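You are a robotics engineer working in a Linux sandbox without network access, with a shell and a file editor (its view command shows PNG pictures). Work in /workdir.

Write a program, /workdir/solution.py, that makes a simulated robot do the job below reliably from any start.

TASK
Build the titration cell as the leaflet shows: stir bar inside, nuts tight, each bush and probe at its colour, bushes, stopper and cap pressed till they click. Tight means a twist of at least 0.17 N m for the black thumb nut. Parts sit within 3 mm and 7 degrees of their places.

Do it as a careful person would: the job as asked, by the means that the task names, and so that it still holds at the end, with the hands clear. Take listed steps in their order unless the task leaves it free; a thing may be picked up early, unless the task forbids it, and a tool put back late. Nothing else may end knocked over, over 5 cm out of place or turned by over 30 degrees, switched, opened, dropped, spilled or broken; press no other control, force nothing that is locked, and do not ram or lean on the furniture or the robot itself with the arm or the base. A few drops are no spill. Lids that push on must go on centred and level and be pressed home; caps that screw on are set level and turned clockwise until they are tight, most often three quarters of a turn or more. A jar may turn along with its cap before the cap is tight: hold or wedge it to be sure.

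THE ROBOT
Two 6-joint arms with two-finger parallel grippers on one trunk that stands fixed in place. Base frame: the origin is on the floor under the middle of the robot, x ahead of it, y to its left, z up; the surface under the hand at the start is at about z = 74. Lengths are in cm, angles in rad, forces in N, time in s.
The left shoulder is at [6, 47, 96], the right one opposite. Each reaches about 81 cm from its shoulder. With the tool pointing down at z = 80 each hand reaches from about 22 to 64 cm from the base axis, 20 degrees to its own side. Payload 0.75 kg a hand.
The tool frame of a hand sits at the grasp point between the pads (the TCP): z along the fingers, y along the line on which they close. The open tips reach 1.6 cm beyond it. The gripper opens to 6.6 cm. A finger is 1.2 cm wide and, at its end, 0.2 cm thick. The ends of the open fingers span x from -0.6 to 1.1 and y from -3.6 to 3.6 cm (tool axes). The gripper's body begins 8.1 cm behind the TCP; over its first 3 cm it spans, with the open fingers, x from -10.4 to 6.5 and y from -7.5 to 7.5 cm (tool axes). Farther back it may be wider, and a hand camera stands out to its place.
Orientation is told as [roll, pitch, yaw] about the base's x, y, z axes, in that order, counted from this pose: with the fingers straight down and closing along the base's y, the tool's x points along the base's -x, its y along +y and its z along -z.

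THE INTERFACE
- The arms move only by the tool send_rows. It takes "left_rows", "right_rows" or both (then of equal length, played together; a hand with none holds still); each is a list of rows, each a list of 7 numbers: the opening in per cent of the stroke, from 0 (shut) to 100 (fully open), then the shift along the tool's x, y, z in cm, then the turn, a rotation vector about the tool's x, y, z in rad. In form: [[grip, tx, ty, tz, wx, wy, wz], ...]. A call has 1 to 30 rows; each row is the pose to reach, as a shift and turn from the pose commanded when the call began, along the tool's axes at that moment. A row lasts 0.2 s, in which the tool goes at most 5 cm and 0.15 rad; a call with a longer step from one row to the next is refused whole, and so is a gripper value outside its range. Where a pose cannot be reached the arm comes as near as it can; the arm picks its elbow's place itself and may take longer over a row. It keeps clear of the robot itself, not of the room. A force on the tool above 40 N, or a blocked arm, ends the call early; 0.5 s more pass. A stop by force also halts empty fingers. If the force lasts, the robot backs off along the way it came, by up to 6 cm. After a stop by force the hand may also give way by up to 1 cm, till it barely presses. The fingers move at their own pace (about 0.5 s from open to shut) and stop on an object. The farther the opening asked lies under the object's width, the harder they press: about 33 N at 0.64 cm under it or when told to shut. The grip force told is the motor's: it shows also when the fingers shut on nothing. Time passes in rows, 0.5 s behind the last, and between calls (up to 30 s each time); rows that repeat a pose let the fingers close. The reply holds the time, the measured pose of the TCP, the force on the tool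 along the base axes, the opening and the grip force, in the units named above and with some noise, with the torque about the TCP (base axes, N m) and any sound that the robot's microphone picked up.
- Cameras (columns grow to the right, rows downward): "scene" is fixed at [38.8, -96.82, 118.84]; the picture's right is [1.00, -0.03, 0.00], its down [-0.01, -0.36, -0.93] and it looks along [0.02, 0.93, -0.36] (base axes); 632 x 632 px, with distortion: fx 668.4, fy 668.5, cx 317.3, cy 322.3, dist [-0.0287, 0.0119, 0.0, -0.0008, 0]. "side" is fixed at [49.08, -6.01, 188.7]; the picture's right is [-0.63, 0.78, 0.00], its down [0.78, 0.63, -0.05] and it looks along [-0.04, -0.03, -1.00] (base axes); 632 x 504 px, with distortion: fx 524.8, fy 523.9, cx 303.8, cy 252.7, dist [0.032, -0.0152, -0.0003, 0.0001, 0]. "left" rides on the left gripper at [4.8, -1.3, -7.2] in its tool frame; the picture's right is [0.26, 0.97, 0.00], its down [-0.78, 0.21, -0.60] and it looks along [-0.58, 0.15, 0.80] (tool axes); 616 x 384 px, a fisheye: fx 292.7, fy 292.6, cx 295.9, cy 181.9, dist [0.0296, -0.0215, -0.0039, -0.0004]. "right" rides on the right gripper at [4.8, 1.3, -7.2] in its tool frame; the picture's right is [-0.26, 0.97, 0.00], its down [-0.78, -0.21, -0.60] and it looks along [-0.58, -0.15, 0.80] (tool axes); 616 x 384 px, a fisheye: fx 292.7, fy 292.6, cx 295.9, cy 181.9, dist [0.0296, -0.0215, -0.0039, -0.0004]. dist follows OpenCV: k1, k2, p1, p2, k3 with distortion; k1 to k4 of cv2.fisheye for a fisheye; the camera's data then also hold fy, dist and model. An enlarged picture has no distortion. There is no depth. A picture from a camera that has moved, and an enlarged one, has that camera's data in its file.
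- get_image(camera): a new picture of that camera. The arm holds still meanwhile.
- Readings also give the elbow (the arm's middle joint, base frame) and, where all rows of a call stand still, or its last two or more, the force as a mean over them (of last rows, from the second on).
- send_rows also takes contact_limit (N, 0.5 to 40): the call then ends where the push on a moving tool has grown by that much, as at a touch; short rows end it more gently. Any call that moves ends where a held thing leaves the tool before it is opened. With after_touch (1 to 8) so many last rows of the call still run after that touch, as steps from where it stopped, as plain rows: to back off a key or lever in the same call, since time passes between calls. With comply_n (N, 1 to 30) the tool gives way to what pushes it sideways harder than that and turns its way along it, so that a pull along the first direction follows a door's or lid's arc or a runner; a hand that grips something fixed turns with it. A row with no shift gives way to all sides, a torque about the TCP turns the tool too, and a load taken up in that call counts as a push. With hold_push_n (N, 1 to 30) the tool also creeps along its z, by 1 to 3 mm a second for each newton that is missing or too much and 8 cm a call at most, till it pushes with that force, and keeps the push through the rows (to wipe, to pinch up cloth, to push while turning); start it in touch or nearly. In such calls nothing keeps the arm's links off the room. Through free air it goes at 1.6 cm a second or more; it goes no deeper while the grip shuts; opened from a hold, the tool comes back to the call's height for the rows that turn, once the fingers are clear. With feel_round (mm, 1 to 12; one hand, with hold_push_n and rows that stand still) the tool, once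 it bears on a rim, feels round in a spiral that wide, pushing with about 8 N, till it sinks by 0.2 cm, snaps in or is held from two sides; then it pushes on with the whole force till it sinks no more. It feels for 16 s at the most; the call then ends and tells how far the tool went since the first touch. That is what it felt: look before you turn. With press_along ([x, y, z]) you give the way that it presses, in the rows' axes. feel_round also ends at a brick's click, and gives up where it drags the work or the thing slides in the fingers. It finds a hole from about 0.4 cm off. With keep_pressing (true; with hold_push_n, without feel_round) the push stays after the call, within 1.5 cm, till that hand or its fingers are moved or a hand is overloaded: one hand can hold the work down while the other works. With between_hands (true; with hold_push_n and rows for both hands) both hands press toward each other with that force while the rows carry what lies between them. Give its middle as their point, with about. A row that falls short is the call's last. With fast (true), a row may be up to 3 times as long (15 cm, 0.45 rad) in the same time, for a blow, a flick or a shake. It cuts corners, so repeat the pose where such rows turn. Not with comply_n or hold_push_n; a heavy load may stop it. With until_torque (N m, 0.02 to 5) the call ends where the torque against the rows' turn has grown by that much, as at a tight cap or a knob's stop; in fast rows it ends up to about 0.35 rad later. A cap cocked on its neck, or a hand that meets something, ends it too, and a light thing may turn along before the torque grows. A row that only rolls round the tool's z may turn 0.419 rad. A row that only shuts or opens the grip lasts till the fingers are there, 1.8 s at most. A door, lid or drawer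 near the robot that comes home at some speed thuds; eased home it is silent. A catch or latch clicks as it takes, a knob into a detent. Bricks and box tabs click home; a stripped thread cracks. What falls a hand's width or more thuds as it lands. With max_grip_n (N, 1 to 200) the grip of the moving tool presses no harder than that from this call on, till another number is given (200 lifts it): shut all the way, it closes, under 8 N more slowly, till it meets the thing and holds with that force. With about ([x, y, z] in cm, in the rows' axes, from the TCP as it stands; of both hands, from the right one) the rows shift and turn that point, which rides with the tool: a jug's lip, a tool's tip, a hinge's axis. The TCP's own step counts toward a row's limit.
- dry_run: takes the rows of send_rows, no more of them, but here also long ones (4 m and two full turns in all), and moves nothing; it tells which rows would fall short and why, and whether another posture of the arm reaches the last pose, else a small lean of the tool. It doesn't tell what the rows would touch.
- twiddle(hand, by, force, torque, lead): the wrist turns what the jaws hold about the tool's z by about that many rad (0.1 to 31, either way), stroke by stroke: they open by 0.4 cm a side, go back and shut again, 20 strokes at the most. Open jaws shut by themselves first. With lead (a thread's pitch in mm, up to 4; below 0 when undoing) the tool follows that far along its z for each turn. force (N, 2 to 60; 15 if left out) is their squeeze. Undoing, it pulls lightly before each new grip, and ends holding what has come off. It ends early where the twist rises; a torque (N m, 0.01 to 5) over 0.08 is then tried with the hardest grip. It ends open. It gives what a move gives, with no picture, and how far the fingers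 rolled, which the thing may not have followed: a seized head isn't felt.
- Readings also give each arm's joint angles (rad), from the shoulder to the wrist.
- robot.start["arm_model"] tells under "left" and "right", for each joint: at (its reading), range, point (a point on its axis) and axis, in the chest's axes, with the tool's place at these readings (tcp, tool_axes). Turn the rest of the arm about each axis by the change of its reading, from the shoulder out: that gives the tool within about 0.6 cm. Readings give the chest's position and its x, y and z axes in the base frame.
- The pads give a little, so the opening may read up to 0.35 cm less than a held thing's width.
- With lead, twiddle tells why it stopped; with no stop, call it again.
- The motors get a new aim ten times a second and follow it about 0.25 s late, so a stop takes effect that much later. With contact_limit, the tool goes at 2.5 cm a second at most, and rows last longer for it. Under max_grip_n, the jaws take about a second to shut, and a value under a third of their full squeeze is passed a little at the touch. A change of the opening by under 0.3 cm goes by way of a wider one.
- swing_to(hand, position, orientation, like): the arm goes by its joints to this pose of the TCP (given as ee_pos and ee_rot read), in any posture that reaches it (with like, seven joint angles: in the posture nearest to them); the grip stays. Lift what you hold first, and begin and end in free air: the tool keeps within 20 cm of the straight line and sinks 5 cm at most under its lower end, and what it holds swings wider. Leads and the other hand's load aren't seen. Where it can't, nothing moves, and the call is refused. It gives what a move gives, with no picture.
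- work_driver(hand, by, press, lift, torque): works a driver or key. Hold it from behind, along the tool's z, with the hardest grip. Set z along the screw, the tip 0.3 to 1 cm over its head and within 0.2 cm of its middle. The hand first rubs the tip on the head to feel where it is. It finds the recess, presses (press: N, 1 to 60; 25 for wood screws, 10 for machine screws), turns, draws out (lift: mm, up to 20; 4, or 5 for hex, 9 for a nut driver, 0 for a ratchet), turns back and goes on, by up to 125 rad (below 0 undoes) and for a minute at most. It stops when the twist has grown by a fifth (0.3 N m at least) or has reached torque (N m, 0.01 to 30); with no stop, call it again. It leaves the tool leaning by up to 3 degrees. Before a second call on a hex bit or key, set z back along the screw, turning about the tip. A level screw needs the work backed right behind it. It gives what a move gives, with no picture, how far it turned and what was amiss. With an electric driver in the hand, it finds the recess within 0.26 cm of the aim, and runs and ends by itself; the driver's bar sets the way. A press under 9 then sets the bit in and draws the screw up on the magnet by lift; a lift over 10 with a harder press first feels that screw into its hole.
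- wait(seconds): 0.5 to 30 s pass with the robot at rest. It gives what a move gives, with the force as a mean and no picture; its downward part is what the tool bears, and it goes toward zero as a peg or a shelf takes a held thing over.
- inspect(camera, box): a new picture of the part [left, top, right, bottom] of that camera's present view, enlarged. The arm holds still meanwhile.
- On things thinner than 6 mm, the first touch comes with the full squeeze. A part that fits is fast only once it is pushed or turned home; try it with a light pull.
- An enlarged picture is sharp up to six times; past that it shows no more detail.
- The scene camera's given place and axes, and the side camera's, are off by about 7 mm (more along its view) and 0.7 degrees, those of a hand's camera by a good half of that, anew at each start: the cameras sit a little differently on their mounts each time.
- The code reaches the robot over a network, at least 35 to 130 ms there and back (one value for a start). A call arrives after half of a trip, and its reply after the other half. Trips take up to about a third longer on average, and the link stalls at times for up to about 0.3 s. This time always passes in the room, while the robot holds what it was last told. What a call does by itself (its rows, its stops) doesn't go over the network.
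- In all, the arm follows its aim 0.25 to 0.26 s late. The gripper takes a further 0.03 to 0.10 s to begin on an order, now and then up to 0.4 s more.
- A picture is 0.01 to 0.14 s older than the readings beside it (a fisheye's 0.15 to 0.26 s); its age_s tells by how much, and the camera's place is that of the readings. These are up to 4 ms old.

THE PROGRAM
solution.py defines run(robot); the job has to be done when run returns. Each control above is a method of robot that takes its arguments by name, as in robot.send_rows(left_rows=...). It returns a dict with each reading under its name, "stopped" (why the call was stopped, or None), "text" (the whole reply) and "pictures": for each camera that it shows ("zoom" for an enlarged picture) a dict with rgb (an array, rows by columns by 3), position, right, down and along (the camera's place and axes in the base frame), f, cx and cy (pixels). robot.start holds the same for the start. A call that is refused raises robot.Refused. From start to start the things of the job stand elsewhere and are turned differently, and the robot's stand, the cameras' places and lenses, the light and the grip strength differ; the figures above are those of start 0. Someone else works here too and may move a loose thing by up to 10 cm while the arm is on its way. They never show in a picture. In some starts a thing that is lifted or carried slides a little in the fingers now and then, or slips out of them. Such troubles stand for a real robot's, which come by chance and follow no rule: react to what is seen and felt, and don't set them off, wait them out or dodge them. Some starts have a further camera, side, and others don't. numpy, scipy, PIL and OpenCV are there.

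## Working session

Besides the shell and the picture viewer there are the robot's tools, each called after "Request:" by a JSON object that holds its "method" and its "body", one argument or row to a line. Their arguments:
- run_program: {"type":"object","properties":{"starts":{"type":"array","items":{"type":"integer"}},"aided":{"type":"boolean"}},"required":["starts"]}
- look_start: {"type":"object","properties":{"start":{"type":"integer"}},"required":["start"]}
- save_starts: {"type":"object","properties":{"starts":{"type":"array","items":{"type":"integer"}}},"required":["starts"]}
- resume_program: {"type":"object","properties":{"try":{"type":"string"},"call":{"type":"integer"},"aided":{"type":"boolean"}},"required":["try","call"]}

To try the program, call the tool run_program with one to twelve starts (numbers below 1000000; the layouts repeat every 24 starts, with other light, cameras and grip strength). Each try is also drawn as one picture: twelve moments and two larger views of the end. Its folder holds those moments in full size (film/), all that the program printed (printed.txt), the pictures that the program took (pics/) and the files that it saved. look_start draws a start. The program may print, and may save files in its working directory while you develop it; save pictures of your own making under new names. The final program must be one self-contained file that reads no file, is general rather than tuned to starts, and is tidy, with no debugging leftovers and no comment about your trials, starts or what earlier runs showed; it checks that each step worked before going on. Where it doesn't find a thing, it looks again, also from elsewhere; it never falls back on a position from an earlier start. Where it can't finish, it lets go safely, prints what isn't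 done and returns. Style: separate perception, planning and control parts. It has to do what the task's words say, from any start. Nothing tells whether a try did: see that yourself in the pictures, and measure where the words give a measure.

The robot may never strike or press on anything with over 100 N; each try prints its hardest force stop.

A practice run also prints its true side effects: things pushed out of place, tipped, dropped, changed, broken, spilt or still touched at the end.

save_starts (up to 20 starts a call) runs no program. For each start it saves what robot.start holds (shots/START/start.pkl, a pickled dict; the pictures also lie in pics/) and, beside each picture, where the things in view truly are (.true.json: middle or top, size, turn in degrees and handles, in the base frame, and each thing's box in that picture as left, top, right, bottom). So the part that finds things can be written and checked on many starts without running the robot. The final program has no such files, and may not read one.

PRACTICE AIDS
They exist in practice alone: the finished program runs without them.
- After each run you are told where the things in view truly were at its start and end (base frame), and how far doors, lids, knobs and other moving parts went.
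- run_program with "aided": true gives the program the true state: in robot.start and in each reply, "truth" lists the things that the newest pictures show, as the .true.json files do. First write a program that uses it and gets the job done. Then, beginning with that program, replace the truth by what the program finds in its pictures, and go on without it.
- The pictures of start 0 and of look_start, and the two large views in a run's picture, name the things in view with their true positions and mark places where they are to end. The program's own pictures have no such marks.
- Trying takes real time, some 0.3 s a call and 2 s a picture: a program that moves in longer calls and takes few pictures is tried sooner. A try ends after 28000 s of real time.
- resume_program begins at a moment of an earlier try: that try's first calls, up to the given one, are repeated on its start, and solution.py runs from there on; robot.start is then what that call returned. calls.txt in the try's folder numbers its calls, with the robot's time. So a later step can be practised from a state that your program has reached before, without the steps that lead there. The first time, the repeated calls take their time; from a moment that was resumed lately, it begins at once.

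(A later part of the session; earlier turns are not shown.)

View /workdir/v/a.png

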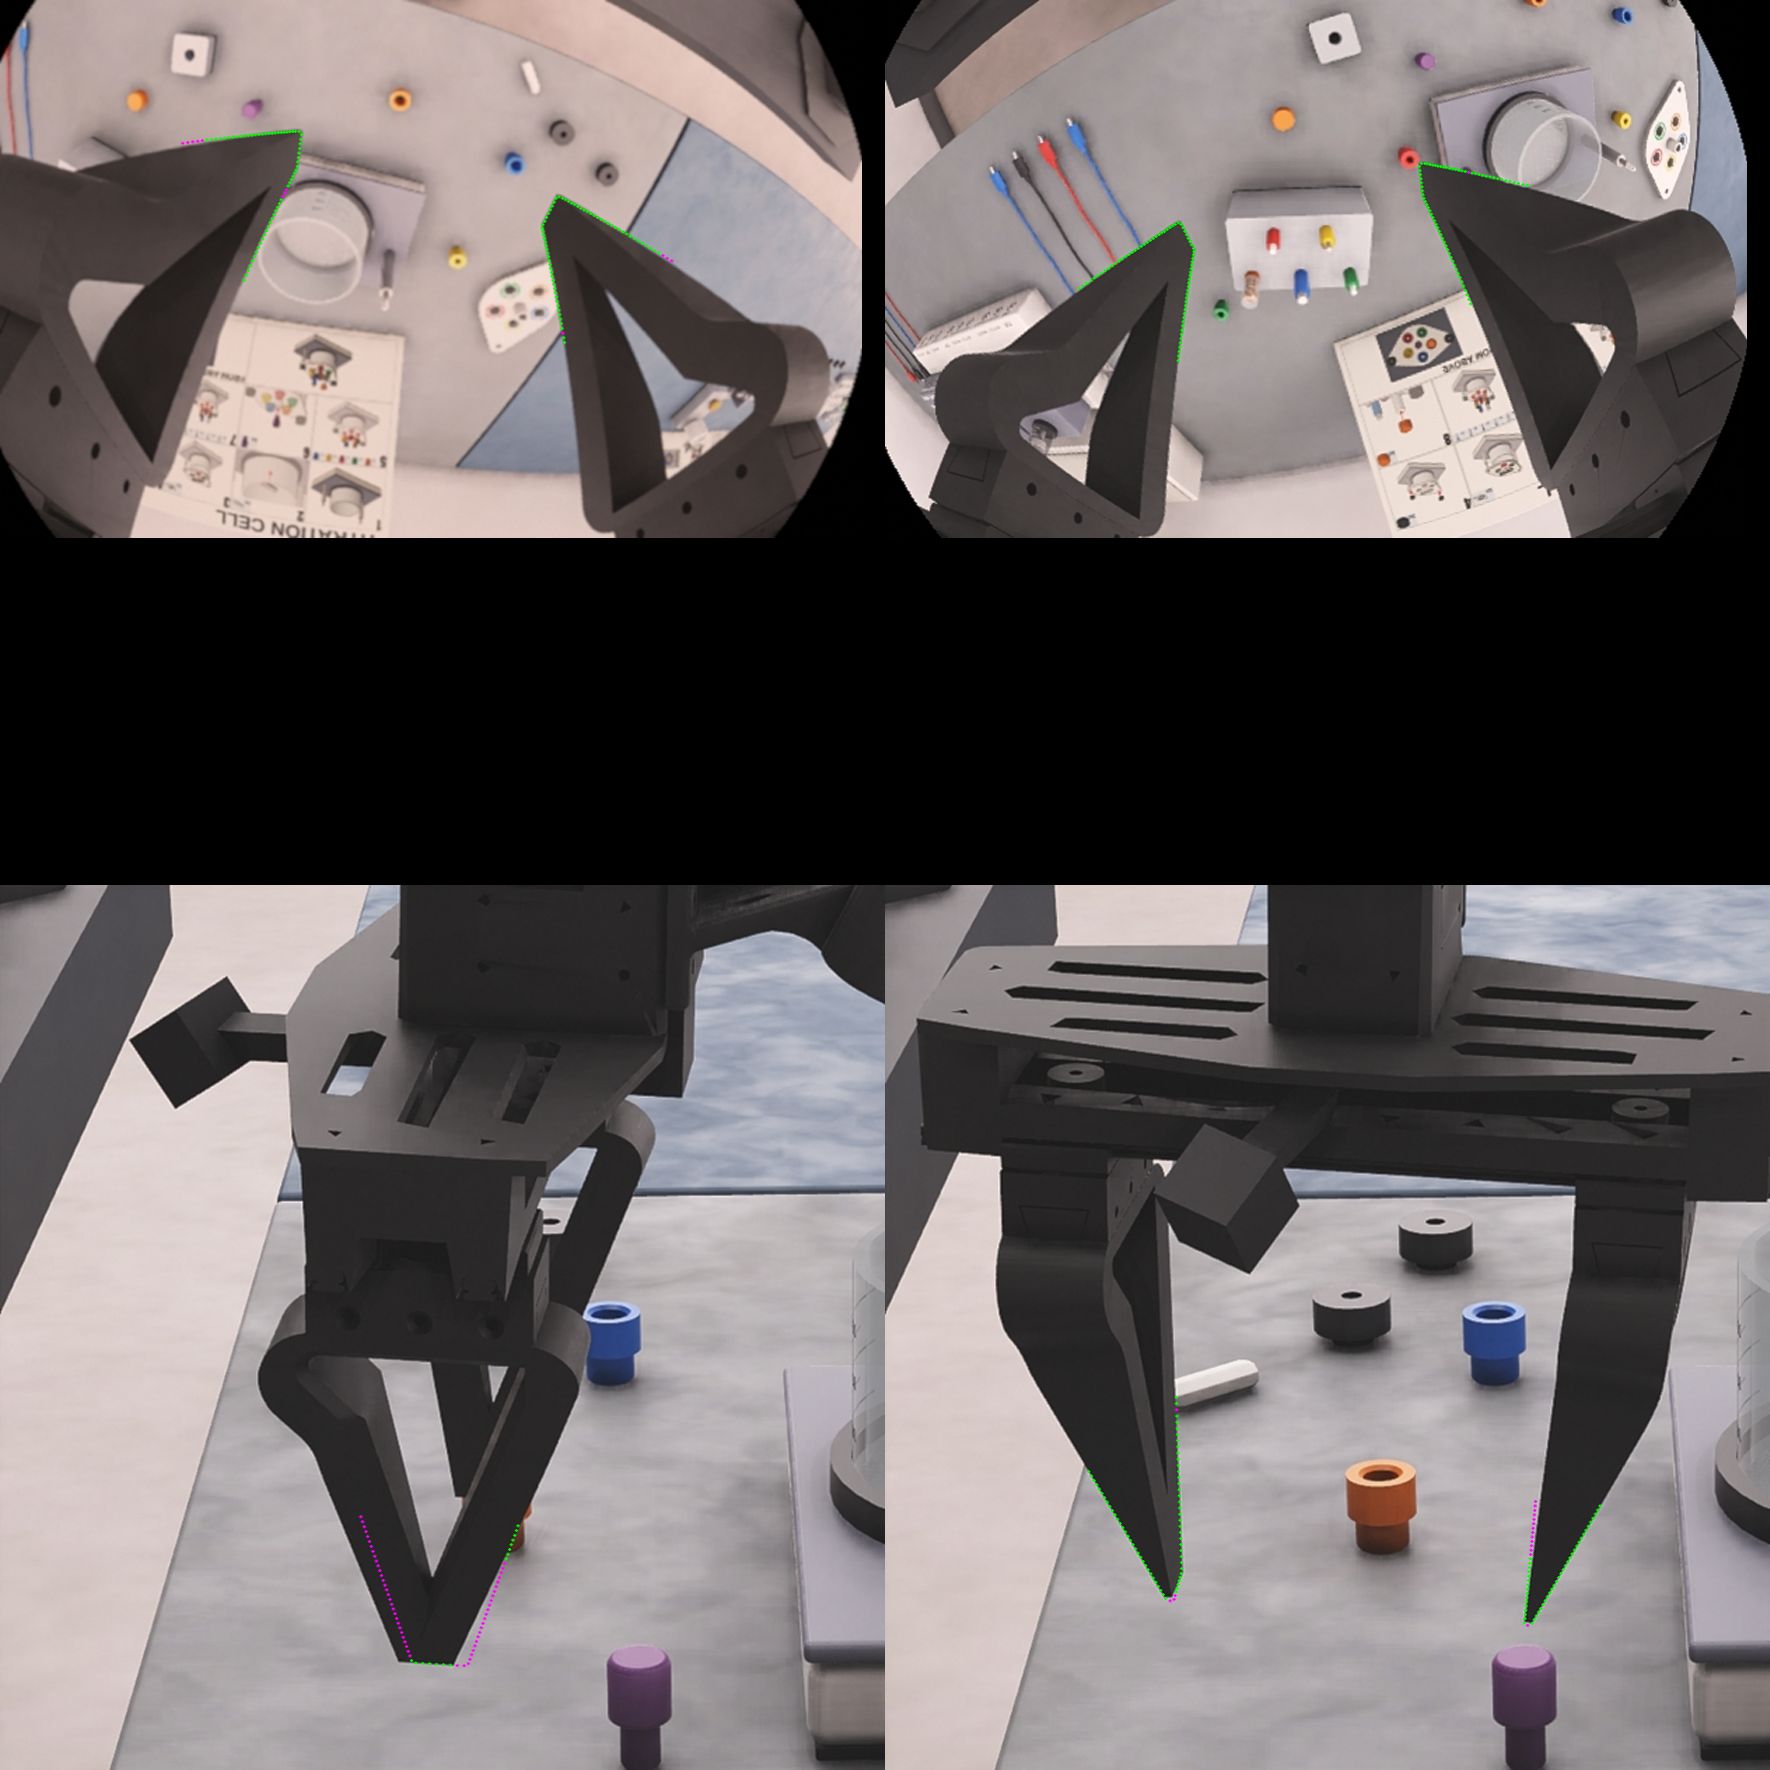

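```bash
cd /workdir; ls -la . src runs; wc -l src/*.py *.py
```

```text
.:
total 112
drwxr-xr-x  8 agent agent  4096 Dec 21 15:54 .
drwxr-xr-x 22 root  root   4096 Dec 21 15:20 ..
-rw-r--r--  1 agent agent 26260 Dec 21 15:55 _all.py
-rw-r--r--  1 agent agent  1148 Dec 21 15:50 an1.py
-rw-r--r--  1 agent agent  2106 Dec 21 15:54 bundle.py
-rw-r--r--  1 agent agent  2425 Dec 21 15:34 camu.py
-rw-r--r--  1 agent agent  1555 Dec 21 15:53 dev.py
-rw-r--r--  1 agent agent  3954 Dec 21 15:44 klib.py
-rw-r--r--  1 agent agent   872 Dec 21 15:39 meas.py
-rw-r--r--  1 agent agent   673 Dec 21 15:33 mont.py
drwxr-xr-x  2 agent agent  4096 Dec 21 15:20 pics
drwxr-xr-x  8 agent agent  4096 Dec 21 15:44 runs
drwxr-xr-x 34 agent agent  4096 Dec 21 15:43 shots
-rw-r--r--  1 agent agent  5892 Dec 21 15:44 solution.py
drwxr-xr-x  2 agent agent  4096 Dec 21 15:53 src
drwxr-xr-x  3 agent agent  4096 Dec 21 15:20 start0
-rw-r--r--  1 agent agent   744 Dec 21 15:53 t1.py
-rw-r--r--  1 agent agent  1566 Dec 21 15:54 t2.py
-rw-r--r--  1 agent agent  1228 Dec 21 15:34 tab.py
drwxr-xr-x  2 agent agent  4096 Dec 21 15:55 v
-rw-r--r--  1 agent agent  2178 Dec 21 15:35 xlib.py

runs:
total 32
drwxr-xr-x 8 agent agent 4096 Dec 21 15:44 .
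drwxr-xr-x 8 agent agent 4096 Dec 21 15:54 ..
drwxr-xr-x 4 agent agent 4096 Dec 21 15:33 003_start4
drwxr-xr-x 4 agent agent 4096 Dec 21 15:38 004_start0
drwxr-xr-x 4 agent agent 4096 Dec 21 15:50 006_start0
drwxr-xr-x 4 agent agent 4096 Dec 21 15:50 006_start1
drwxr-xr-x 4 agent agent 4096 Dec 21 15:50 006_start2
drwxr-xr-x 4 agent agent 4096 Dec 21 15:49 006_start5

src:
total 40
drwxr-xr-x 2 agent agent  4096 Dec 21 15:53 .
drwxr-xr-x 8 agent agent  4096 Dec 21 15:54 ..
-rw-r--r-- 1 agent agent  9508 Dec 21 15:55 a_geometry.py
-rw-r--r-- 1 agent agent  3401 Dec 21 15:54 b_things.py
-rw-r--r-- 1 agent agent 13345 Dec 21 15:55 c_vision.py
  254 src/a_geometry.py
   71 src/b_things.py
  283 src/c_vision.py
  614 _all.py
   20 an1.py
   38 bundle.py
   50 camu.py
   31 dev.py
   69 klib.py
   15 meas.py
   15 mont.py
  109 solution.py
   12 t1.py
   26 t2.py
   16 tab.py
   39 xlib.py
 1662 total
```

```bash
cd /workdir; cat src/a_geometry.py src/b_things.py
```

```text
import itertools

import cv2
import numpy as np
from scipy.spatial import ConvexHull
from scipy.spatial.transform import Rotation

# ======================================================================================
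# Geometry (cm, rad)
# ======================================================================================

UP = np.array([0.0, 0.0, 1.0])
ORIGIN = np.zeros(3)


def unit(v):
    v = np.asarray(v, float)
    return v / (np.linalg.norm(v, axis=-1, keepdims=True) + 1e-12)


def wrap(angle):
    return (angle + np.pi) % (2 * np.pi) - np.pi


def rot_z(a):
    return np.array([[np.cos(a), -np.sin(a), 0], [np.sin(a), np.cos(a), 0], [0, 0, 1.0]])


def rot_y(a):
    return np.array([[np.cos(a), 0, np.sin(a)], [0, 1.0, 0], [-np.sin(a), 0, np.cos(a)]])


def rot_exp(w):
    return Rotation.from_rotvec(np.array(w, float)).as_matrix()


def rot_log(R):
    return Rotation.from_matrix(R).as_rotvec()


def rot_between(a, b):
    """The least rotation that takes direction a to direction b."""
    axis = np.cross(a, b)
    return rot_exp(unit(axis) * np.arctan2(np.linalg.norm(axis), np.dot(a, b)))


def bearing(v):
    return np.arctan2(v[1], v[0])


def flat_distance(a, b):
    return float(np.hypot(a[0] - b[0], a[1] - b[1]))


class Pose:
    """A rigid transform: rotation R, then shift p."""

    def __init__(self, p=ORIGIN, R=np.eye(3)):
        self.p, self.R = np.array(p, float), np.array(R, float)

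    def __matmul__(self, other):
        R = self.R @ other.R
        return Pose(self.R @ other.p + self.p, 1.5 * R - 0.5 * R @ R.T @ R)  # kept orthonormal

    def __call__(self, points):
        return np.asarray(points, float) @ self.R.T + self.p

    def inverse(self):
        return Pose(-self.R.T @ self.p, self.R.T)

    def shifted(self, shift):
        return Pose(self.p + shift, self.R)

    def raised(self, height):
        return self.shifted(UP * height)

    def turned(self, R, about):
        return Pose(about + R @ (self.p - about), R @ self.R)

    def nudged(self, twist):
        """Shifted and turned about its own origin, both along the outer axes."""
        return Pose(self.p + twist[:3], rot_exp(twist[3:]) @ self.R)

    def twist_to(self, other):
        return np.r_[other.p - self.p, rot_log(other.R @ self.R.T)]

    @property
    def axis(self):
        return self.R[:, 2]

    @property
    def tilt(self):
        return float(np.arccos(np.clip(self.R[2, 2], -1, 1)))

    @property
    def yaw(self):
        return bearing(self.R[:, 0])


class Solid:
    """A convex body, kept as its corners and its bounding planes."""

    def __init__(self, corners):
        hull = ConvexHull(np.asarray(corners, float))
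        self.corners = hull.points[hull.vertices]
        self.planes = np.unique(hull.equations.round(6), axis=0)
        self.middle = (self.corners.min(0) + self.corners.max(0)) / 2
        self.radius = np.linalg.norm(self.corners - self.middle, axis=1).max()

    def distance(self, points):
        """Signed distance; it errs on the short side near corners."""
        return (points @ self.planes[:, :3].T + self.planes[:, 3]).max(-1)

    def hides(self, eye, points, grow):
        """Which of the points lie behind the solid, grown by a margin, as seen from eye."""
        rays = points - eye
        slope = rays @ self.planes[:, :3].T
        slope[np.abs(slope) < 1e-9] = 1e-9
        t = -(self.planes[:, :3] @ eye + self.planes[:, 3] - grow) / slope
        enter = np.where(slope < 0, t, 0.0).max(1)
        leave = np.where(slope > 0, t, 1.0).min(1)
        return enter < np.minimum(leave, 1 - 0.03 / np.linalg.norm(rays, axis=1))


def circle(radius, count, at=(0.0, 0.0), phase=0.0):
    a = phase + np.arange(count) * 2 * np.pi / count
    return np.c_[np.cos(a), np.sin(a)] * radius + at


def rectangle(half_x, half_y, at=(0.0, 0.0), rounding=0.0):
    signs = np.array([[1, 1], [-1, 1], [-1, -1], [1, -1]])
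    centres = signs * [half_x - rounding, half_y - rounding] + at
    if not rounding:
        return centres
    return outline(np.vstack([circle(rounding, 12, c) for c in centres]))


def outline(points):
    return points[ConvexHull(points).vertices]


def at_height(points, z):
    return np.c_[points, np.full(len(points), z)]


def block(polygon, z0, z1):
    return Solid(np.vstack([at_height(polygon, z0), at_height(polygon, z1)]))


class Shape:
    """What a thing looks like (edge samples) and the room it takes (convex solids).

    An edge sample holds its point, its tangent, the normals of the two faces that meet in
    it, and two contrasts as RGB weights: the thing against its background, for when the
    edge is an outline, and the first face against the second, for when both are seen.
    """

    def __init__(self, spacing):
        self.spacing = spacing
        self.edges = np.zeros((0, 6, 3))
        self.solids = []

    def add_edges(self, points, tangent, first, second, look, crease=ORIGIN):
        columns = np.broadcast_arrays(points, tangent, unit(first), unit(second), look, crease)
        self.edges = np.concatenate([self.edges, np.stack(columns, 1)])
        return self

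    def line(self, a, b, first, second, look, crease=ORIGIN):
        a, b = np.array(a, float), np.array(b, float)
        count = max(1, round(np.linalg.norm(b - a) / self.spacing))
        points = a + (b - a) * ((np.arange(count) + 0.5) / count)[:, None]
        return self.add_edges(points, unit(b - a), first, second, look, crease)

    def rim(self, radius, z, first, second, look, crease=ORIGIN, at=(0.0, 0.0)):
        """A level circle between two faces whose normals are given as (radial, upward)."""
        count = int(np.clip(2 * np.pi * radius / self.spacing, 20, 120))
        radial = at_height(circle(1.0, count), 0.0)
        return self.add_edges(radial * radius + [*at, z], np.cross(UP, radial),
                              radial * first[0] + UP * first[1],
                              radial * second[0] + UP * second[1], look, crease)

    def paint(self, radius, z, contrast, at=(0.0, 0.0)):
        """A circle on a level face, with the contrast of its inside against its outside."""
        return self.rim(radius, z, (-0.01, 1), (0.01, 1), ORIGIN, contrast, at)

    def lathe(self, profile, look, at=(0.0, 0.0), top=ORIGIN, ends=(True, True), solid=True):
        """A convex body of revolution; profile lists (radius, z) from the bottom up."""
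        profile = np.array(profile, float)
        steps = np.diff(profile, axis=0)
        normals = [(0, -1), *unit(steps[:, ::-1] * [1, -1]), (0, 1)]
        last = len(profile) - 1
        for k, (radius, z) in enumerate(profile):
            if (k > 0 or ends[0]) and (k < last or ends[1]):
                self.rim(radius, z, normals[k + 1], normals[k], look,
                         top if k == last else ORIGIN, at)
        sides = 40
        spokes = at_height(circle(1.0, sides), 0.0)
        before, after = (at_height(circle(1.0, sides, phase=s * np.pi / sides), 0.0)
                         for s in (-1, 1))
        for (r0, z0), (r1, z1), (out, up) in zip(profile, profile[1:], normals[1:]):
            if z1 - z0 > 0.25:
                for spoke, a, b in zip(spokes, before, after):
                    self.line(spoke * r0 + [*at, z0], spoke * r1 + [*at, z1],
                              a * out + UP * up, b * out + UP * up, look)
        if solid:
            self.solids.append(Solid(np.vstack([at_height(circle(r, 16, at), z)
                                                for r, z in profile])))
        return self

    def loft(self, lower, upper, look, top=ORIGIN, rims=(None, None)):
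        """A convex body between two level polygons (n x 3) that run anticlockwise."""
        normals = unit(np.cross(np.roll(lower, -1, 0) - lower, upper - lower))
        below, above = (look if rim is None else rim for rim in rims)
        for k, normal in enumerate(normals):
            following = (k + 1) % len(lower)
            self.line(upper[k], upper[following], UP, normal, above, top)
            self.line(lower[k], lower[following], normal, -UP, below)
            self.line(lower[k], upper[k], normals[k - 1], normal, look)
        self.solids.append(Solid(np.vstack([lower, upper])))
        return self

    def prism(self, polygon, z0, z1, look, top=ORIGIN, rims=(None, None)):
        return self.loft(at_height(polygon, z0), at_height(polygon, z1), look, top, rims)

    def finished(self):
        """Drops the samples that have no contrast to look for."""
        self.edges = self.edges[np.abs(self.edges[:, 4:]).sum((1, 2)) > 0]
        return self


class Body:
    """A shape at a place."""

    def __init__(self, name, shape, pose):
        self.name, self.shape, self.pose = name, shape, pose

    def at(self, pose):
        return Body(self.name, self.shape, pose)

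    def distance(self, points):
        local = self.pose.inverse()(points)
        return np.min([solid.distance(local) for solid in self.shape.solids], axis=0)

    def hides(self, eye, points, grow):
        to_local = self.pose.inverse()
        eye, points = to_local(eye), to_local(points)
        rays = unit(points - eye)
        hidden = np.zeros(len(points), bool)
        for solid in self.shape.solids:
            miss = np.linalg.norm(np.cross(rays, solid.middle - eye), axis=1)
            near = (miss < solid.radius + 2 * abs(grow)) & ~hidden
            if near.any():
                hidden[near] = solid.hides(eye, points[near], grow)
        return hidden
# ======================================================================================
# The things of the job, and the gripper
# ======================================================================================

PIXEL_ORIGIN = 0.0
FISHEYE_RIM = 1.05
FAINTEST_STEP, CLEAR_STEP = 3.0, 16.0

LIGHT = np.full(3, 1 / 3)
DARK = -LIGHT
EITHER = np.full(3, 9.0)
HUE = {"red": np.array([1.0, -0.5, -0.5]), "green": np.array([-0.8, 1.0, -0.2]),
       "blue": np.array([-0.8, -0.2, 1.0]), "yellow": np.array([0.5, 0.5, -1.0]),
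       "orange": np.array([1.0, 0.0, -1.0]), "purple": np.array([0.5, -1.0, 0.5])}
SLATE = np.array([-0.7, -1.3, 2.0])

# The cell and its lid: x runs to the rear, y to the left; the origin lies under the middle.
STUDS = np.array([[1.4, 7.8], [1.4, -7.8]])
PORT_ANGLES = {"blue": 0, "orange": 72, "green": 144, "red": 216, "yellow": 288}
PORTS = {colour: 3.3 * rot_z(np.radians(a))[:2, 0] for colour, a in PORT_ANGLES.items()}
LID_OUTLINE = outline(np.vstack([circle(5.4, 72), *(circle(1.3, 24, s) for s in STUDS)]))
LID_THICKNESS, BOSS_TOP, BOSS_RADIUS = 1.0, 3.0, 0.9

CELL = dict(hx=6.6, hy=9.6, plate=3.4, under=3.0, body_x=6.3, body_y=9.3, foot=0.3, ring_r=5.7, ring_z=4.2,
            post=10.1, stud=12.3, post_r=0.65, glass_r=5.0, glass_in=4.7, glass_z=10.1)


def cell_shape(d=CELL):
    shape = Shape(0.4)
    shape.prism(rectangle(d['hx'], d['hy']), d['under'], d['plate'], SLATE, rims=(ORIGIN, None))
    shape.prism(rectangle(d['body_x'], d['body_y']), 0.0, d['under'], ORIGIN, rims=(DARK, None))
    shape.lathe([(d['ring_r'], d['plate']), (d['ring_r'], d['ring_z'])], DARK, solid=False)
    shape.solids.append(block(circle(d['ring_r'], 32), d['plate'], d['ring_z']))
    shape.rim(d['glass_r'], d['glass_z'], (0, 1), (1, 0), LIGHT, LIGHT)
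    shape.spacing = 0.25
    for at in STUDS:
        shape.lathe([(d['post_r'], d['plate']), (d['post_r'], d['post'])], EITHER, at, top=LIGHT)
        shape.lathe([(0.3, d['post']), (0.3, d['stud'])], EITHER, at, ends=(False, True))
    return shape.finished()


def lid_shape():
    shape = Shape(0.3)
    shape.prism(LID_OUTLINE, 0.0, LID_THICKNESS, LIGHT, top=LIGHT, rims=(ORIGIN, None))
    shape.spacing = 0.2
    for colour, at in PORTS.items():
        shape.paint(1.32, LID_THICKNESS, HUE[colour], at)
        shape.paint(1.02, LID_THICKNESS, -HUE[colour], at)
    shape.lathe([(BOSS_RADIUS, LID_THICKNESS), (BOSS_RADIUS, BOSS_TOP)], EITHER, top=LIGHT,
                ends=(False, True))
    return shape.finished()


FINGER = dict(tip=1.6, tx=0.55, ty=0.2, bx=2.1, bi=0.35, bo=2.45, x0=0.0, gap=0.0)


def finger_shape(d=FINGER):
    """The finger on the +y side, shut, in tool axes."""
    shape = Shape(0.12)
    base = rectangle(d['bx'], (d['bo'] - d['bi']) / 2, (d['x0'], (d['bo'] + d['bi']) / 2 + d['gap']))
    tip = rectangle(d['tx'], d['ty'] / 2, (d['x0'], d['ty'] / 2 + d['gap']))
    shape.loft(at_height(base, -3.3), at_height(tip, d['tip']), DARK, rims=(ORIGIN, None))
    shape.edges = shape.edges[shape.edges[:, 0, 2] > -1.8]
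    shape.solids.append(Solid([(sx * x, y, z) for sx in (-1, 1) for y in (0.4, 2.7)
                               for x, z in ((2.1, -3.3), (2.9, -4.6), (2.9, -5.6), (2.2, -8.1))]))
    return shape.finished()


def fingers(shape, tool, width):
    return [Body("finger", shape, tool @ Pose(ORIGIN, rot_z(a)) @ Pose([0, width / 2, 0]))
            for a in (0, np.pi)]
```

```bash
cd /workdir; cat src/c_vision.py dev.py bundle.py
```

```text
# ======================================================================================
# Perception: pictures, and fitting shapes to their edges
# ======================================================================================

def lens_forward(model, dist, rays):
    """Rays in a camera's axes to distorted coordinates at unit focal length."""
    if model == "fisheye":
        across = np.hypot(rays[..., 0], rays[..., 1]) + 1e-12
        angle = np.minimum(np.arctan2(across, rays[..., 2]), 1.35)
        bent = angle * np.polyval([*dist[::-1], 1.0], angle ** 2)
        return rays[..., :2] * (bent / across)[..., None]
    xy = rays[..., :2] / np.maximum(rays[..., 2:], 1e-3)
    if dist is None:
        return xy
    k1, k2, p1, p2, k3 = dist
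    x, y = xy[..., 0], xy[..., 1]
    r2 = np.minimum(x * x + y * y, 2.0)
    gain = 1 + r2 * (k1 + r2 * (k2 + r2 * k3))
    return np.stack([x * gain + 2 * p1 * x * y + p2 * (r2 + 2 * x * x),
                     y * gain + p1 * (r2 + 2 * y * y) + 2 * p2 * x * y], -1)


class View:
    """A picture with its lens. told is the camera's pose by the robot, pose the best known."""

    def __init__(self, picture):
        axes = np.array([picture[k] for k in ("right", "down", "along")], float).T
        self.told = Pose(picture["position"], Rotation.from_matrix(axes).as_matrix())
        self.pose = self.told
        self.focal = np.array([picture["f"], picture.get("fy", picture["f"])], float)
        self.centre = np.array([picture["cx"], picture["cy"]], float) + PIXEL_ORIGIN
        self.model = picture.get("model")
        self.dist = None if picture.get("dist") is None else np.array(picture["dist"], float)
        self.rgb = np.asarray(picture["rgb"], np.float32)
        self.size = np.array(self.rgb.shape[1::-1])
        self.blurs = {}

    def blurred(self, sigma):
        if sigma not in self.blurs:
            self.blurs[sigma] = cv2.GaussianBlur(self.rgb, (0, 0), sigma)
        return self.blurs[sigma]

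    def project(self, points):
        rays = (np.asarray(points) - self.pose.p) @ self.pose.R
        return lens_forward(self.model, self.dist, rays) * self.focal + self.centre

    def rays(self, pixels):
        """Directions, in base axes, along which these pixels look."""
        bent = (np.asarray(pixels, float) - self.centre) / self.focal
        ideal = bent.copy()
        for _ in range(12):
            if self.model == "fisheye":
                angle = np.linalg.norm(ideal, axis=-1, keepdims=True) + 1e-12
                rays = np.concatenate([ideal * np.sin(angle) / angle, np.cos(angle)], -1)
            else:
                rays = np.concatenate([ideal, np.ones_like(ideal[..., :1])], -1)
            ideal = ideal + bent - lens_forward(self.model, self.dist, rays)
        return unit(rays) @ self.pose.R.T

    def on_level(self, pixels, z):
        rays = self.rays(pixels)
        return self.pose.p + rays * (z - self.pose.p[2]) / np.minimum(rays[..., 2:], -1e-3)

    def contains(self, pixels, margin=3.0):
        inside = ((pixels > margin) & (pixels < self.size - 1 - margin)).all(-1)
        if self.model == "fisheye":
            inside &= np.linalg.norm((pixels - self.centre) / self.focal, axis=-1) < FISHEYE_RIM
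        return inside

    def scale(self, points):
        """Pixels per cm at these points."""
        return self.focal[0] / np.linalg.norm(np.asarray(points) - self.pose.p, axis=-1)

    def slopes(self, points):
        """Pixels, and how they change as the points move: n x 2 and n x 2 x 3."""
        pixels = self.project(points)
        moved = self.project(points[:, None] + 1e-4 * np.eye(3))
        return pixels, (moved - pixels[:, None]).transpose(0, 2, 1) / 1e-4

    def sample(self, pixels, sigma=0.6):
        flat = np.asarray(pixels, np.float32).reshape(-1, pixels.shape[-2], 2)
        colours = cv2.remap(self.blurred(sigma), flat, None, cv2.INTER_LINEAR,
                            borderMode=cv2.BORDER_REPLICATE)
        return colours.reshape(*pixels.shape[:-1], 3)


class Edges:
    """The edges that a body should show in a view, and where the picture has them."""

    MOST = 500

    def __init__(self, view, body, covers):
        self.view, self.body = view, body
        point, tangent, first, second, look, crease = body.shape.edges.transpose(1, 0, 2)
        toward = unit(body.pose.inverse()(view.pose.p) - point)
        facing = (first * toward).sum(1), (second * toward).sum(1)
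        is_outline = (facing[0] > 0) != (facing[1] > 0)
        is_crease = (facing[0] > 0.08) & (facing[1] > 0.08)
        contrast = np.where(is_outline[:, None], look, crease * is_crease[:, None])
        outward = np.where(is_outline[:, None], first + second, second - first)
        keep = np.flatnonzero(np.abs(contrast).sum(1) > 0)
        keep = keep[view.contains(view.project(body.pose(point[keep])))]
        seen = body.pose(point[keep])
        hidden = body.hides(view.pose.p, seen, -0.03)
        for cover, margin in covers:
            if cover is not body and len(keep):
                hidden |= cover.hides(view.pose.p, seen, margin)
        keep = keep[~hidden]
        keep = keep[::len(keep) // self.MOST + 1]
        self.index, self.local, self.contrast = keep, point[keep], contrast[keep]
        self.pixels, slopes = view.slopes(body.pose(self.local))
        along = unit(np.einsum("nij,nj->ni", slopes, tangent[keep] @ body.pose.R.T))
        across = along[:, ::-1] * [1, -1]
        side = np.einsum("ni,nij,nj->n", across, slopes, outward[keep] @ body.pose.R.T)
        self.along, self.across = along, across * np.sign(side)[:, None]
        self.found = self.pixels.copy()
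        self.weight = np.zeros(len(keep))

    def __len__(self):
        return len(self.local)

    def steps(self, colour_steps):
        """How strongly colour steps (outside to inside) agree with the expected contrast."""
        contrast = self.contrast.reshape(len(self), *[1] * (colour_steps.ndim - 2), 3)
        either = np.linalg.norm(colour_steps, axis=-1) * 0.5
        return np.where(contrast[..., 0] == EITHER[0], either, (colour_steps * contrast).sum(-1))

    def search(self, reach):
        """Looks for each edge up to reach pixels to either side of where it should be."""
        if not len(self):
            return self
        pitch = 0.5 if reach < 6 else 1.0
        half = int(reach / pitch) + 3
        offsets = np.arange(-half, half + 1) * pitch
        line = self.pixels[:, None] + self.across[:, None] * offsets[:, None]
        sigma = 0.6 if reach < 6 else 1.0
        colours = sum(self.view.sample(line + s * self.along[:, None], sigma)
                      for s in (-1.2, 0.0, 1.2)) / 3
        span = round(1 / pitch)
        strength = self.steps(colours[:, :-2 * span] - colours[:, 2 * span:])
        offsets = offsets[span:-span]
        inner = strength[:, 1:-1]
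        peak = (inner >= strength[:, :-2]) & (inner > strength[:, 2:]) & (inner > FAINTEST_STEP)
        merit = peak * np.sqrt(np.clip(inner, 0, 90)) * np.exp(-(offsets[1:-1] / reach) ** 2)
        rows, best = np.arange(len(self)), merit.argmax(1)
        a, b, c = (strength[rows, best + k] for k in range(3))
        fraction = np.clip(0.5 * (a - c) / np.minimum(a - 2 * b + c, -1e-6), -0.5, 0.5)
        self.offset = offsets[best + 1] + fraction * pitch
        self.found = self.pixels + self.across * self.offset[:, None]
        self.weight = (merit[rows, best] > 0) * np.clip(b / CLEAR_STEP, 0.0, 1.0)
        return self

    def support(self, tolerance):
        """The share of the edges that the picture shows within tolerance pixels."""
        if len(self) < 8:
            return 0.0
        self.search(tolerance + 1.0)
        return float(np.mean((self.weight > 0) & (np.abs(self.offset) < tolerance)))

    def score(self, pixels, sigma):
        """How well the edges match at other pixels (n x trials x 2): 0 to 1 for each trial."""
        reach = self.across[:, None] * 1.3 * sigma
        step = self.view.sample(pixels - reach, sigma) - self.view.sample(pixels + reach, sigma)
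        match = np.clip(self.steps(step) / CLEAR_STEP, -0.5, 1.0)
        return (match * self.view.contains(pixels)).mean(0)


class Unknown:
    """A pose to be estimated, shared by some views or bodies, with a Gaussian prior.

    spread gives the prior's deviations for shift and turn along axes (base axes by default).
    """

    def __init__(self, holders, spread, axes=np.eye(3), prior=None):
        self.holders = holders if isinstance(holders, list) else [holders]
        self.prior = self.pose if prior is None else prior
        self.root = np.kron(np.eye(2), axes.T) / np.array(spread, float)[:, None]
        self.covariance = np.linalg.inv(self.root.T @ self.root)

    @property
    def pose(self):
        return self.holders[0].pose

    def nudge(self, twist):
        turn, about = rot_exp(twist[3:]), self.pose.p
        for holder in self.holders:
            holder.pose = holder.pose.turned(turn, about).shifted(twist[:3])

    def carries(self, holder):
        return any(holder is h for h in self.holders)


def spread(shift, turn):
    return [*np.broadcast_to(shift, 3), *np.broadcast_to(turn, 3)]


def fit(sightings, unknowns, reach, ties=()):
    """Moves the unknowns till the bodies' edges lie on those in the pictures.

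    sightings lists (view, body, covers); reach is the first search range in cm at the body.
    A tie (a, b, expected, spread) holds unknown b near a pose expected in the frame of a.
    """
    count = 6 * len(unknowns)
    for stage in (1.0, 0.6, 0.3, 0.1, 0.0, 0.0):
        found = []
        for view, body, covers in sightings:
            edges = Edges(view, body, covers)
            if len(edges):
                scale = np.median(view.scale(body.pose(edges.local)))
                pixels = float(np.clip(stage * reach * scale, 2.0 + 0.02 * scale, 40.0))
                found.append((edges.search(pixels), pixels, 0.7 + 0.008 * scale))
        for _ in range(4):
            normal, pull = np.zeros((count, count)), np.zeros(count)

            def add(rows, misses):
                normal[:] += rows.T @ rows
                pull[:] += rows.T @ misses

            for k, unknown in enumerate(unknowns):
                rows = np.zeros((6, count))
                rows[:, 6 * k:6 * k + 6] = unknown.root
                add(rows, unknown.root @ unknown.pose.twist_to(unknown.prior))
            for tie in ties:
                add(*tie_rows(tie, unknowns))
            for edges, pixels, noise in found:
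                add(*edge_rows(edges, unknowns, max(0.5 * noise, 0.2 * pixels), noise))
            step = np.linalg.solve(normal, pull)
            for k, unknown in enumerate(unknowns):
                unknown.nudge(step[6 * k:6 * k + 6])
    covariance = np.linalg.inv(normal)
    for k, unknown in enumerate(unknowns):
        unknown.covariance = covariance[6 * k:6 * k + 6, 6 * k:6 * k + 6]
    return covariance


def edge_rows(edges, unknowns, softness, noise):
    points = edges.body.pose(edges.local)
    pixels, slopes = edges.view.slopes(points)
    miss = ((edges.found - pixels) * edges.across).sum(1)
    gradient = np.einsum("ni,nij->nj", edges.across, slopes)
    rows = np.zeros((len(edges), 6 * len(unknowns)))
    for k, unknown in enumerate(unknowns):
        sign = unknown.carries(edges.body) - unknown.carries(edges.view)
        if sign:
            rows[:, 6 * k:6 * k + 6] = sign * np.c_[gradient,
                                                    np.cross(points - unknown.pose.p, gradient)]
    root = np.sqrt(edges.weight / (1 + (miss / softness) ** 2)) / max(noise, 2 * softness)
    return rows * root[:, None], miss * root


def tie_rows(tie, unknowns):
    a, b, expected, deviations, axes = tie
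    root = np.kron(np.eye(2), (a.pose.R @ axes).T) / np.array(deviations, float)[:, None]
    lever = np.eye(6)
    lever[:3, 3:] = np.cross(np.eye(3), b.pose.p - a.pose.p).T
    rows = np.zeros((6, 6 * len(unknowns)))
    i, j = (6 * next(k for k, u in enumerate(unknowns) if u is x) for x in (a, b))
    rows[:, i:i + 6], rows[:, j:j + 6] = -root @ lever, root
    return rows, root @ b.pose.twist_to(a.pose @ expected)


def support(view, body, covers, slack=0.02):
    """The share of a body's expected edges that are there, and how many were expected."""
    edges = Edges(view, body, covers)
    return edges.support(0.9 + slack * view.scale(body.pose.p)), len(edges)


def aim_camera(view, bodies, covers, span):
    """Turns a view's pose, by up to span, to where the bodies' edges match best."""
    edges = [e for e in (Edges(view, body, covers) for body in bodies) if len(e)]
    if not edges:
        return
    for size in (span, span / 4):
        sigma = float(np.clip(round(size * view.focal[0] / 12), 1, 4))
        grid = np.linspace(-size, size, 17)
        turns = np.array(list(itertools.product(grid, grid, grid[2::3])))
        turns = Rotation.from_rotvec(turns @ view.pose.R.T)
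        total = 0
        for e in edges:
            rays = e.body.pose(e.local) - view.pose.p
            trials = np.einsum("tji,nj->nti", turns.as_matrix(), rays) + view.pose.p
            total = total + len(e) * e.score(view.project(trials), sigma)
        view.pose = Pose(view.pose.p, turns[int(np.argmax(total))].as_matrix() @ view.pose.R)
import glob,json,pickle,sys,os
from PIL import Image
ns={}
_src=''.join(open(f).read()+'\n\n' for f in sorted(glob.glob('/workdir/src/*.py')))
open('/workdir/_all.py','w').write(_src)
from _all import *
import _all
np.set_printoptions(precision=2,suppress=True,linewidth=220)
def pic(f):
    p=json.load(open(f.replace('.png','.json')));p['rgb']=np.array(Image.open(f).convert('RGB'));return p
def lv(f): return View(pic(f))
def draw(view,bodies,covers=(),k=2,slack=0.02,flip=False):
    im=cv2.resize(view.rgb.astype(np.uint8),None,fx=k,fy=k,interpolation=cv2.INTER_CUBIC)
    for b in bodies:
        e=Edges(view,b,covers)
        if not len(e): continue
        tol=0.9+slack*view.scale(b.pose.p)
        e.search(tol+1)
        for p,w,o in zip(e.pixels,e.weight,e.offset):
            c=(0,255,0) if w>0 and abs(o)<tol else (255,0,255)
            q=(p+0.5)*k-0.5
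            cv2.circle(im,(int(round(q[0]*16)),int(round(q[1]*16))),14,c,-1,cv2.LINE_AA,4)
    return im[::-1,::-1].copy() if flip else im
def sheet(ims,out,cols=2,scale=1.0,labels=None):
    W=max(i.shape[1] for i in ims);H=max(i.shape[0] for i in ims);rows=(len(ims)+cols-1)//cols
    M=np.zeros((H*rows,W*cols,3),np.uint8)
    for k,im in enumerate(ims):
        M[k//cols*H:k//cols*H+im.shape[0],k%cols*W:k%cols*W+im.shape[1]]=im
        if labels: cv2.putText(M,str(labels[k]),(k%cols*W+5,k//cols*H+int(18/scale)),0,0.55/scale,(255,255,0),max(1,int(1.5/scale)))
    if scale!=1: M=cv2.resize(M,None,fx=scale,fy=scale,interpolation=cv2.INTER_AREA)
    Image.fromarray(M).save(out)
from dev import *
from _all import edge_rows
def refine(make,d,keys,items,iters=4,reach=0.15,prior=0.3,verbose=True):
    """items: list of (sightings, unknowns); bodies whose name starts with '*' use make(d)"""
    d=dict(d);d0=dict(d)
    for it in range(iters):
        sh=make(d);D=[]
        for k in keys:
            for eps in (1e-5,-1e-5):
                e=dict(d);e[k]+=eps;s2=make(e)
                if len(s2.edges)==len(sh.edges): break
            D.append((s2.edges[:,0]-sh.edges[:,0])/eps)
        D=np.stack(D,-1)
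        H=np.eye(len(keys))/prior**2;g=np.array([(d0[k]-d[k])/prior**2 for k in keys]);res=[]
        for sight,unk in items:
            for v,b,c in sight:
                if b.name[0]=='*': b.shape=sh
            fit(sight,unk,reach)
            n=6*len(unk);A=[];y=[]
            for k,u in enumerate(unk):
                r=np.zeros((6,n+len(keys)));r[:,6*k:6*k+6]=u.root;A.append(r);y.append(u.root@u.pose.twist_to(u.prior))
            for v,b,c in sight:
                e=Edges(v,b,c)
                if not len(e): continue
                sc=np.median(v.scale(b.pose(e.local)));px=max(2.5,reach*sc*(1-it/iters));e.search(px)
                pix,sl=v.slopes(b.pose(e.local));miss=((e.found-pix)*e.across).sum(1)
                soft=max(0.6,0.3*px);rows,m=edge_rows(e,unk,soft,1.0)
                root=np.sqrt(e.weight/(1+(miss/soft)**2))/max(1.0,2*soft)
                G=np.einsum('ni,nij->nj',e.across,sl)@b.pose.R
                Jd=np.einsum('nj,njk->nk',G,D[e.index])*root[:,None] if b.name[0]=='*' else np.zeros((len(e),len(keys)))
                A.append(np.c_[rows,Jd]);y.append(m);res+=list(miss[e.weight>0])
            A=np.vstack(A);y=np.concatenate(y);N=A.T@A;p=A.T@y
            X=np.linalg.solve(N[:n,:n],np.c_[N[:n,n:],p[:n]])
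            H+=N[n:,n:]-N[n:,:n]@X[:,:-1];g+=p[n:]-N[n:,:n]@X[:,-1]
        st=np.linalg.solve(H,g)
        for k,x in zip(keys,st): d[k]+=x
        if verbose and it in (0,iters-1): print({k:round(d[k],3) for k in keys},'med %.2f'%np.median(np.abs(res)),'sd',np.sqrt(np.diag(np.linalg.inv(H))).round(3))
    return d
```

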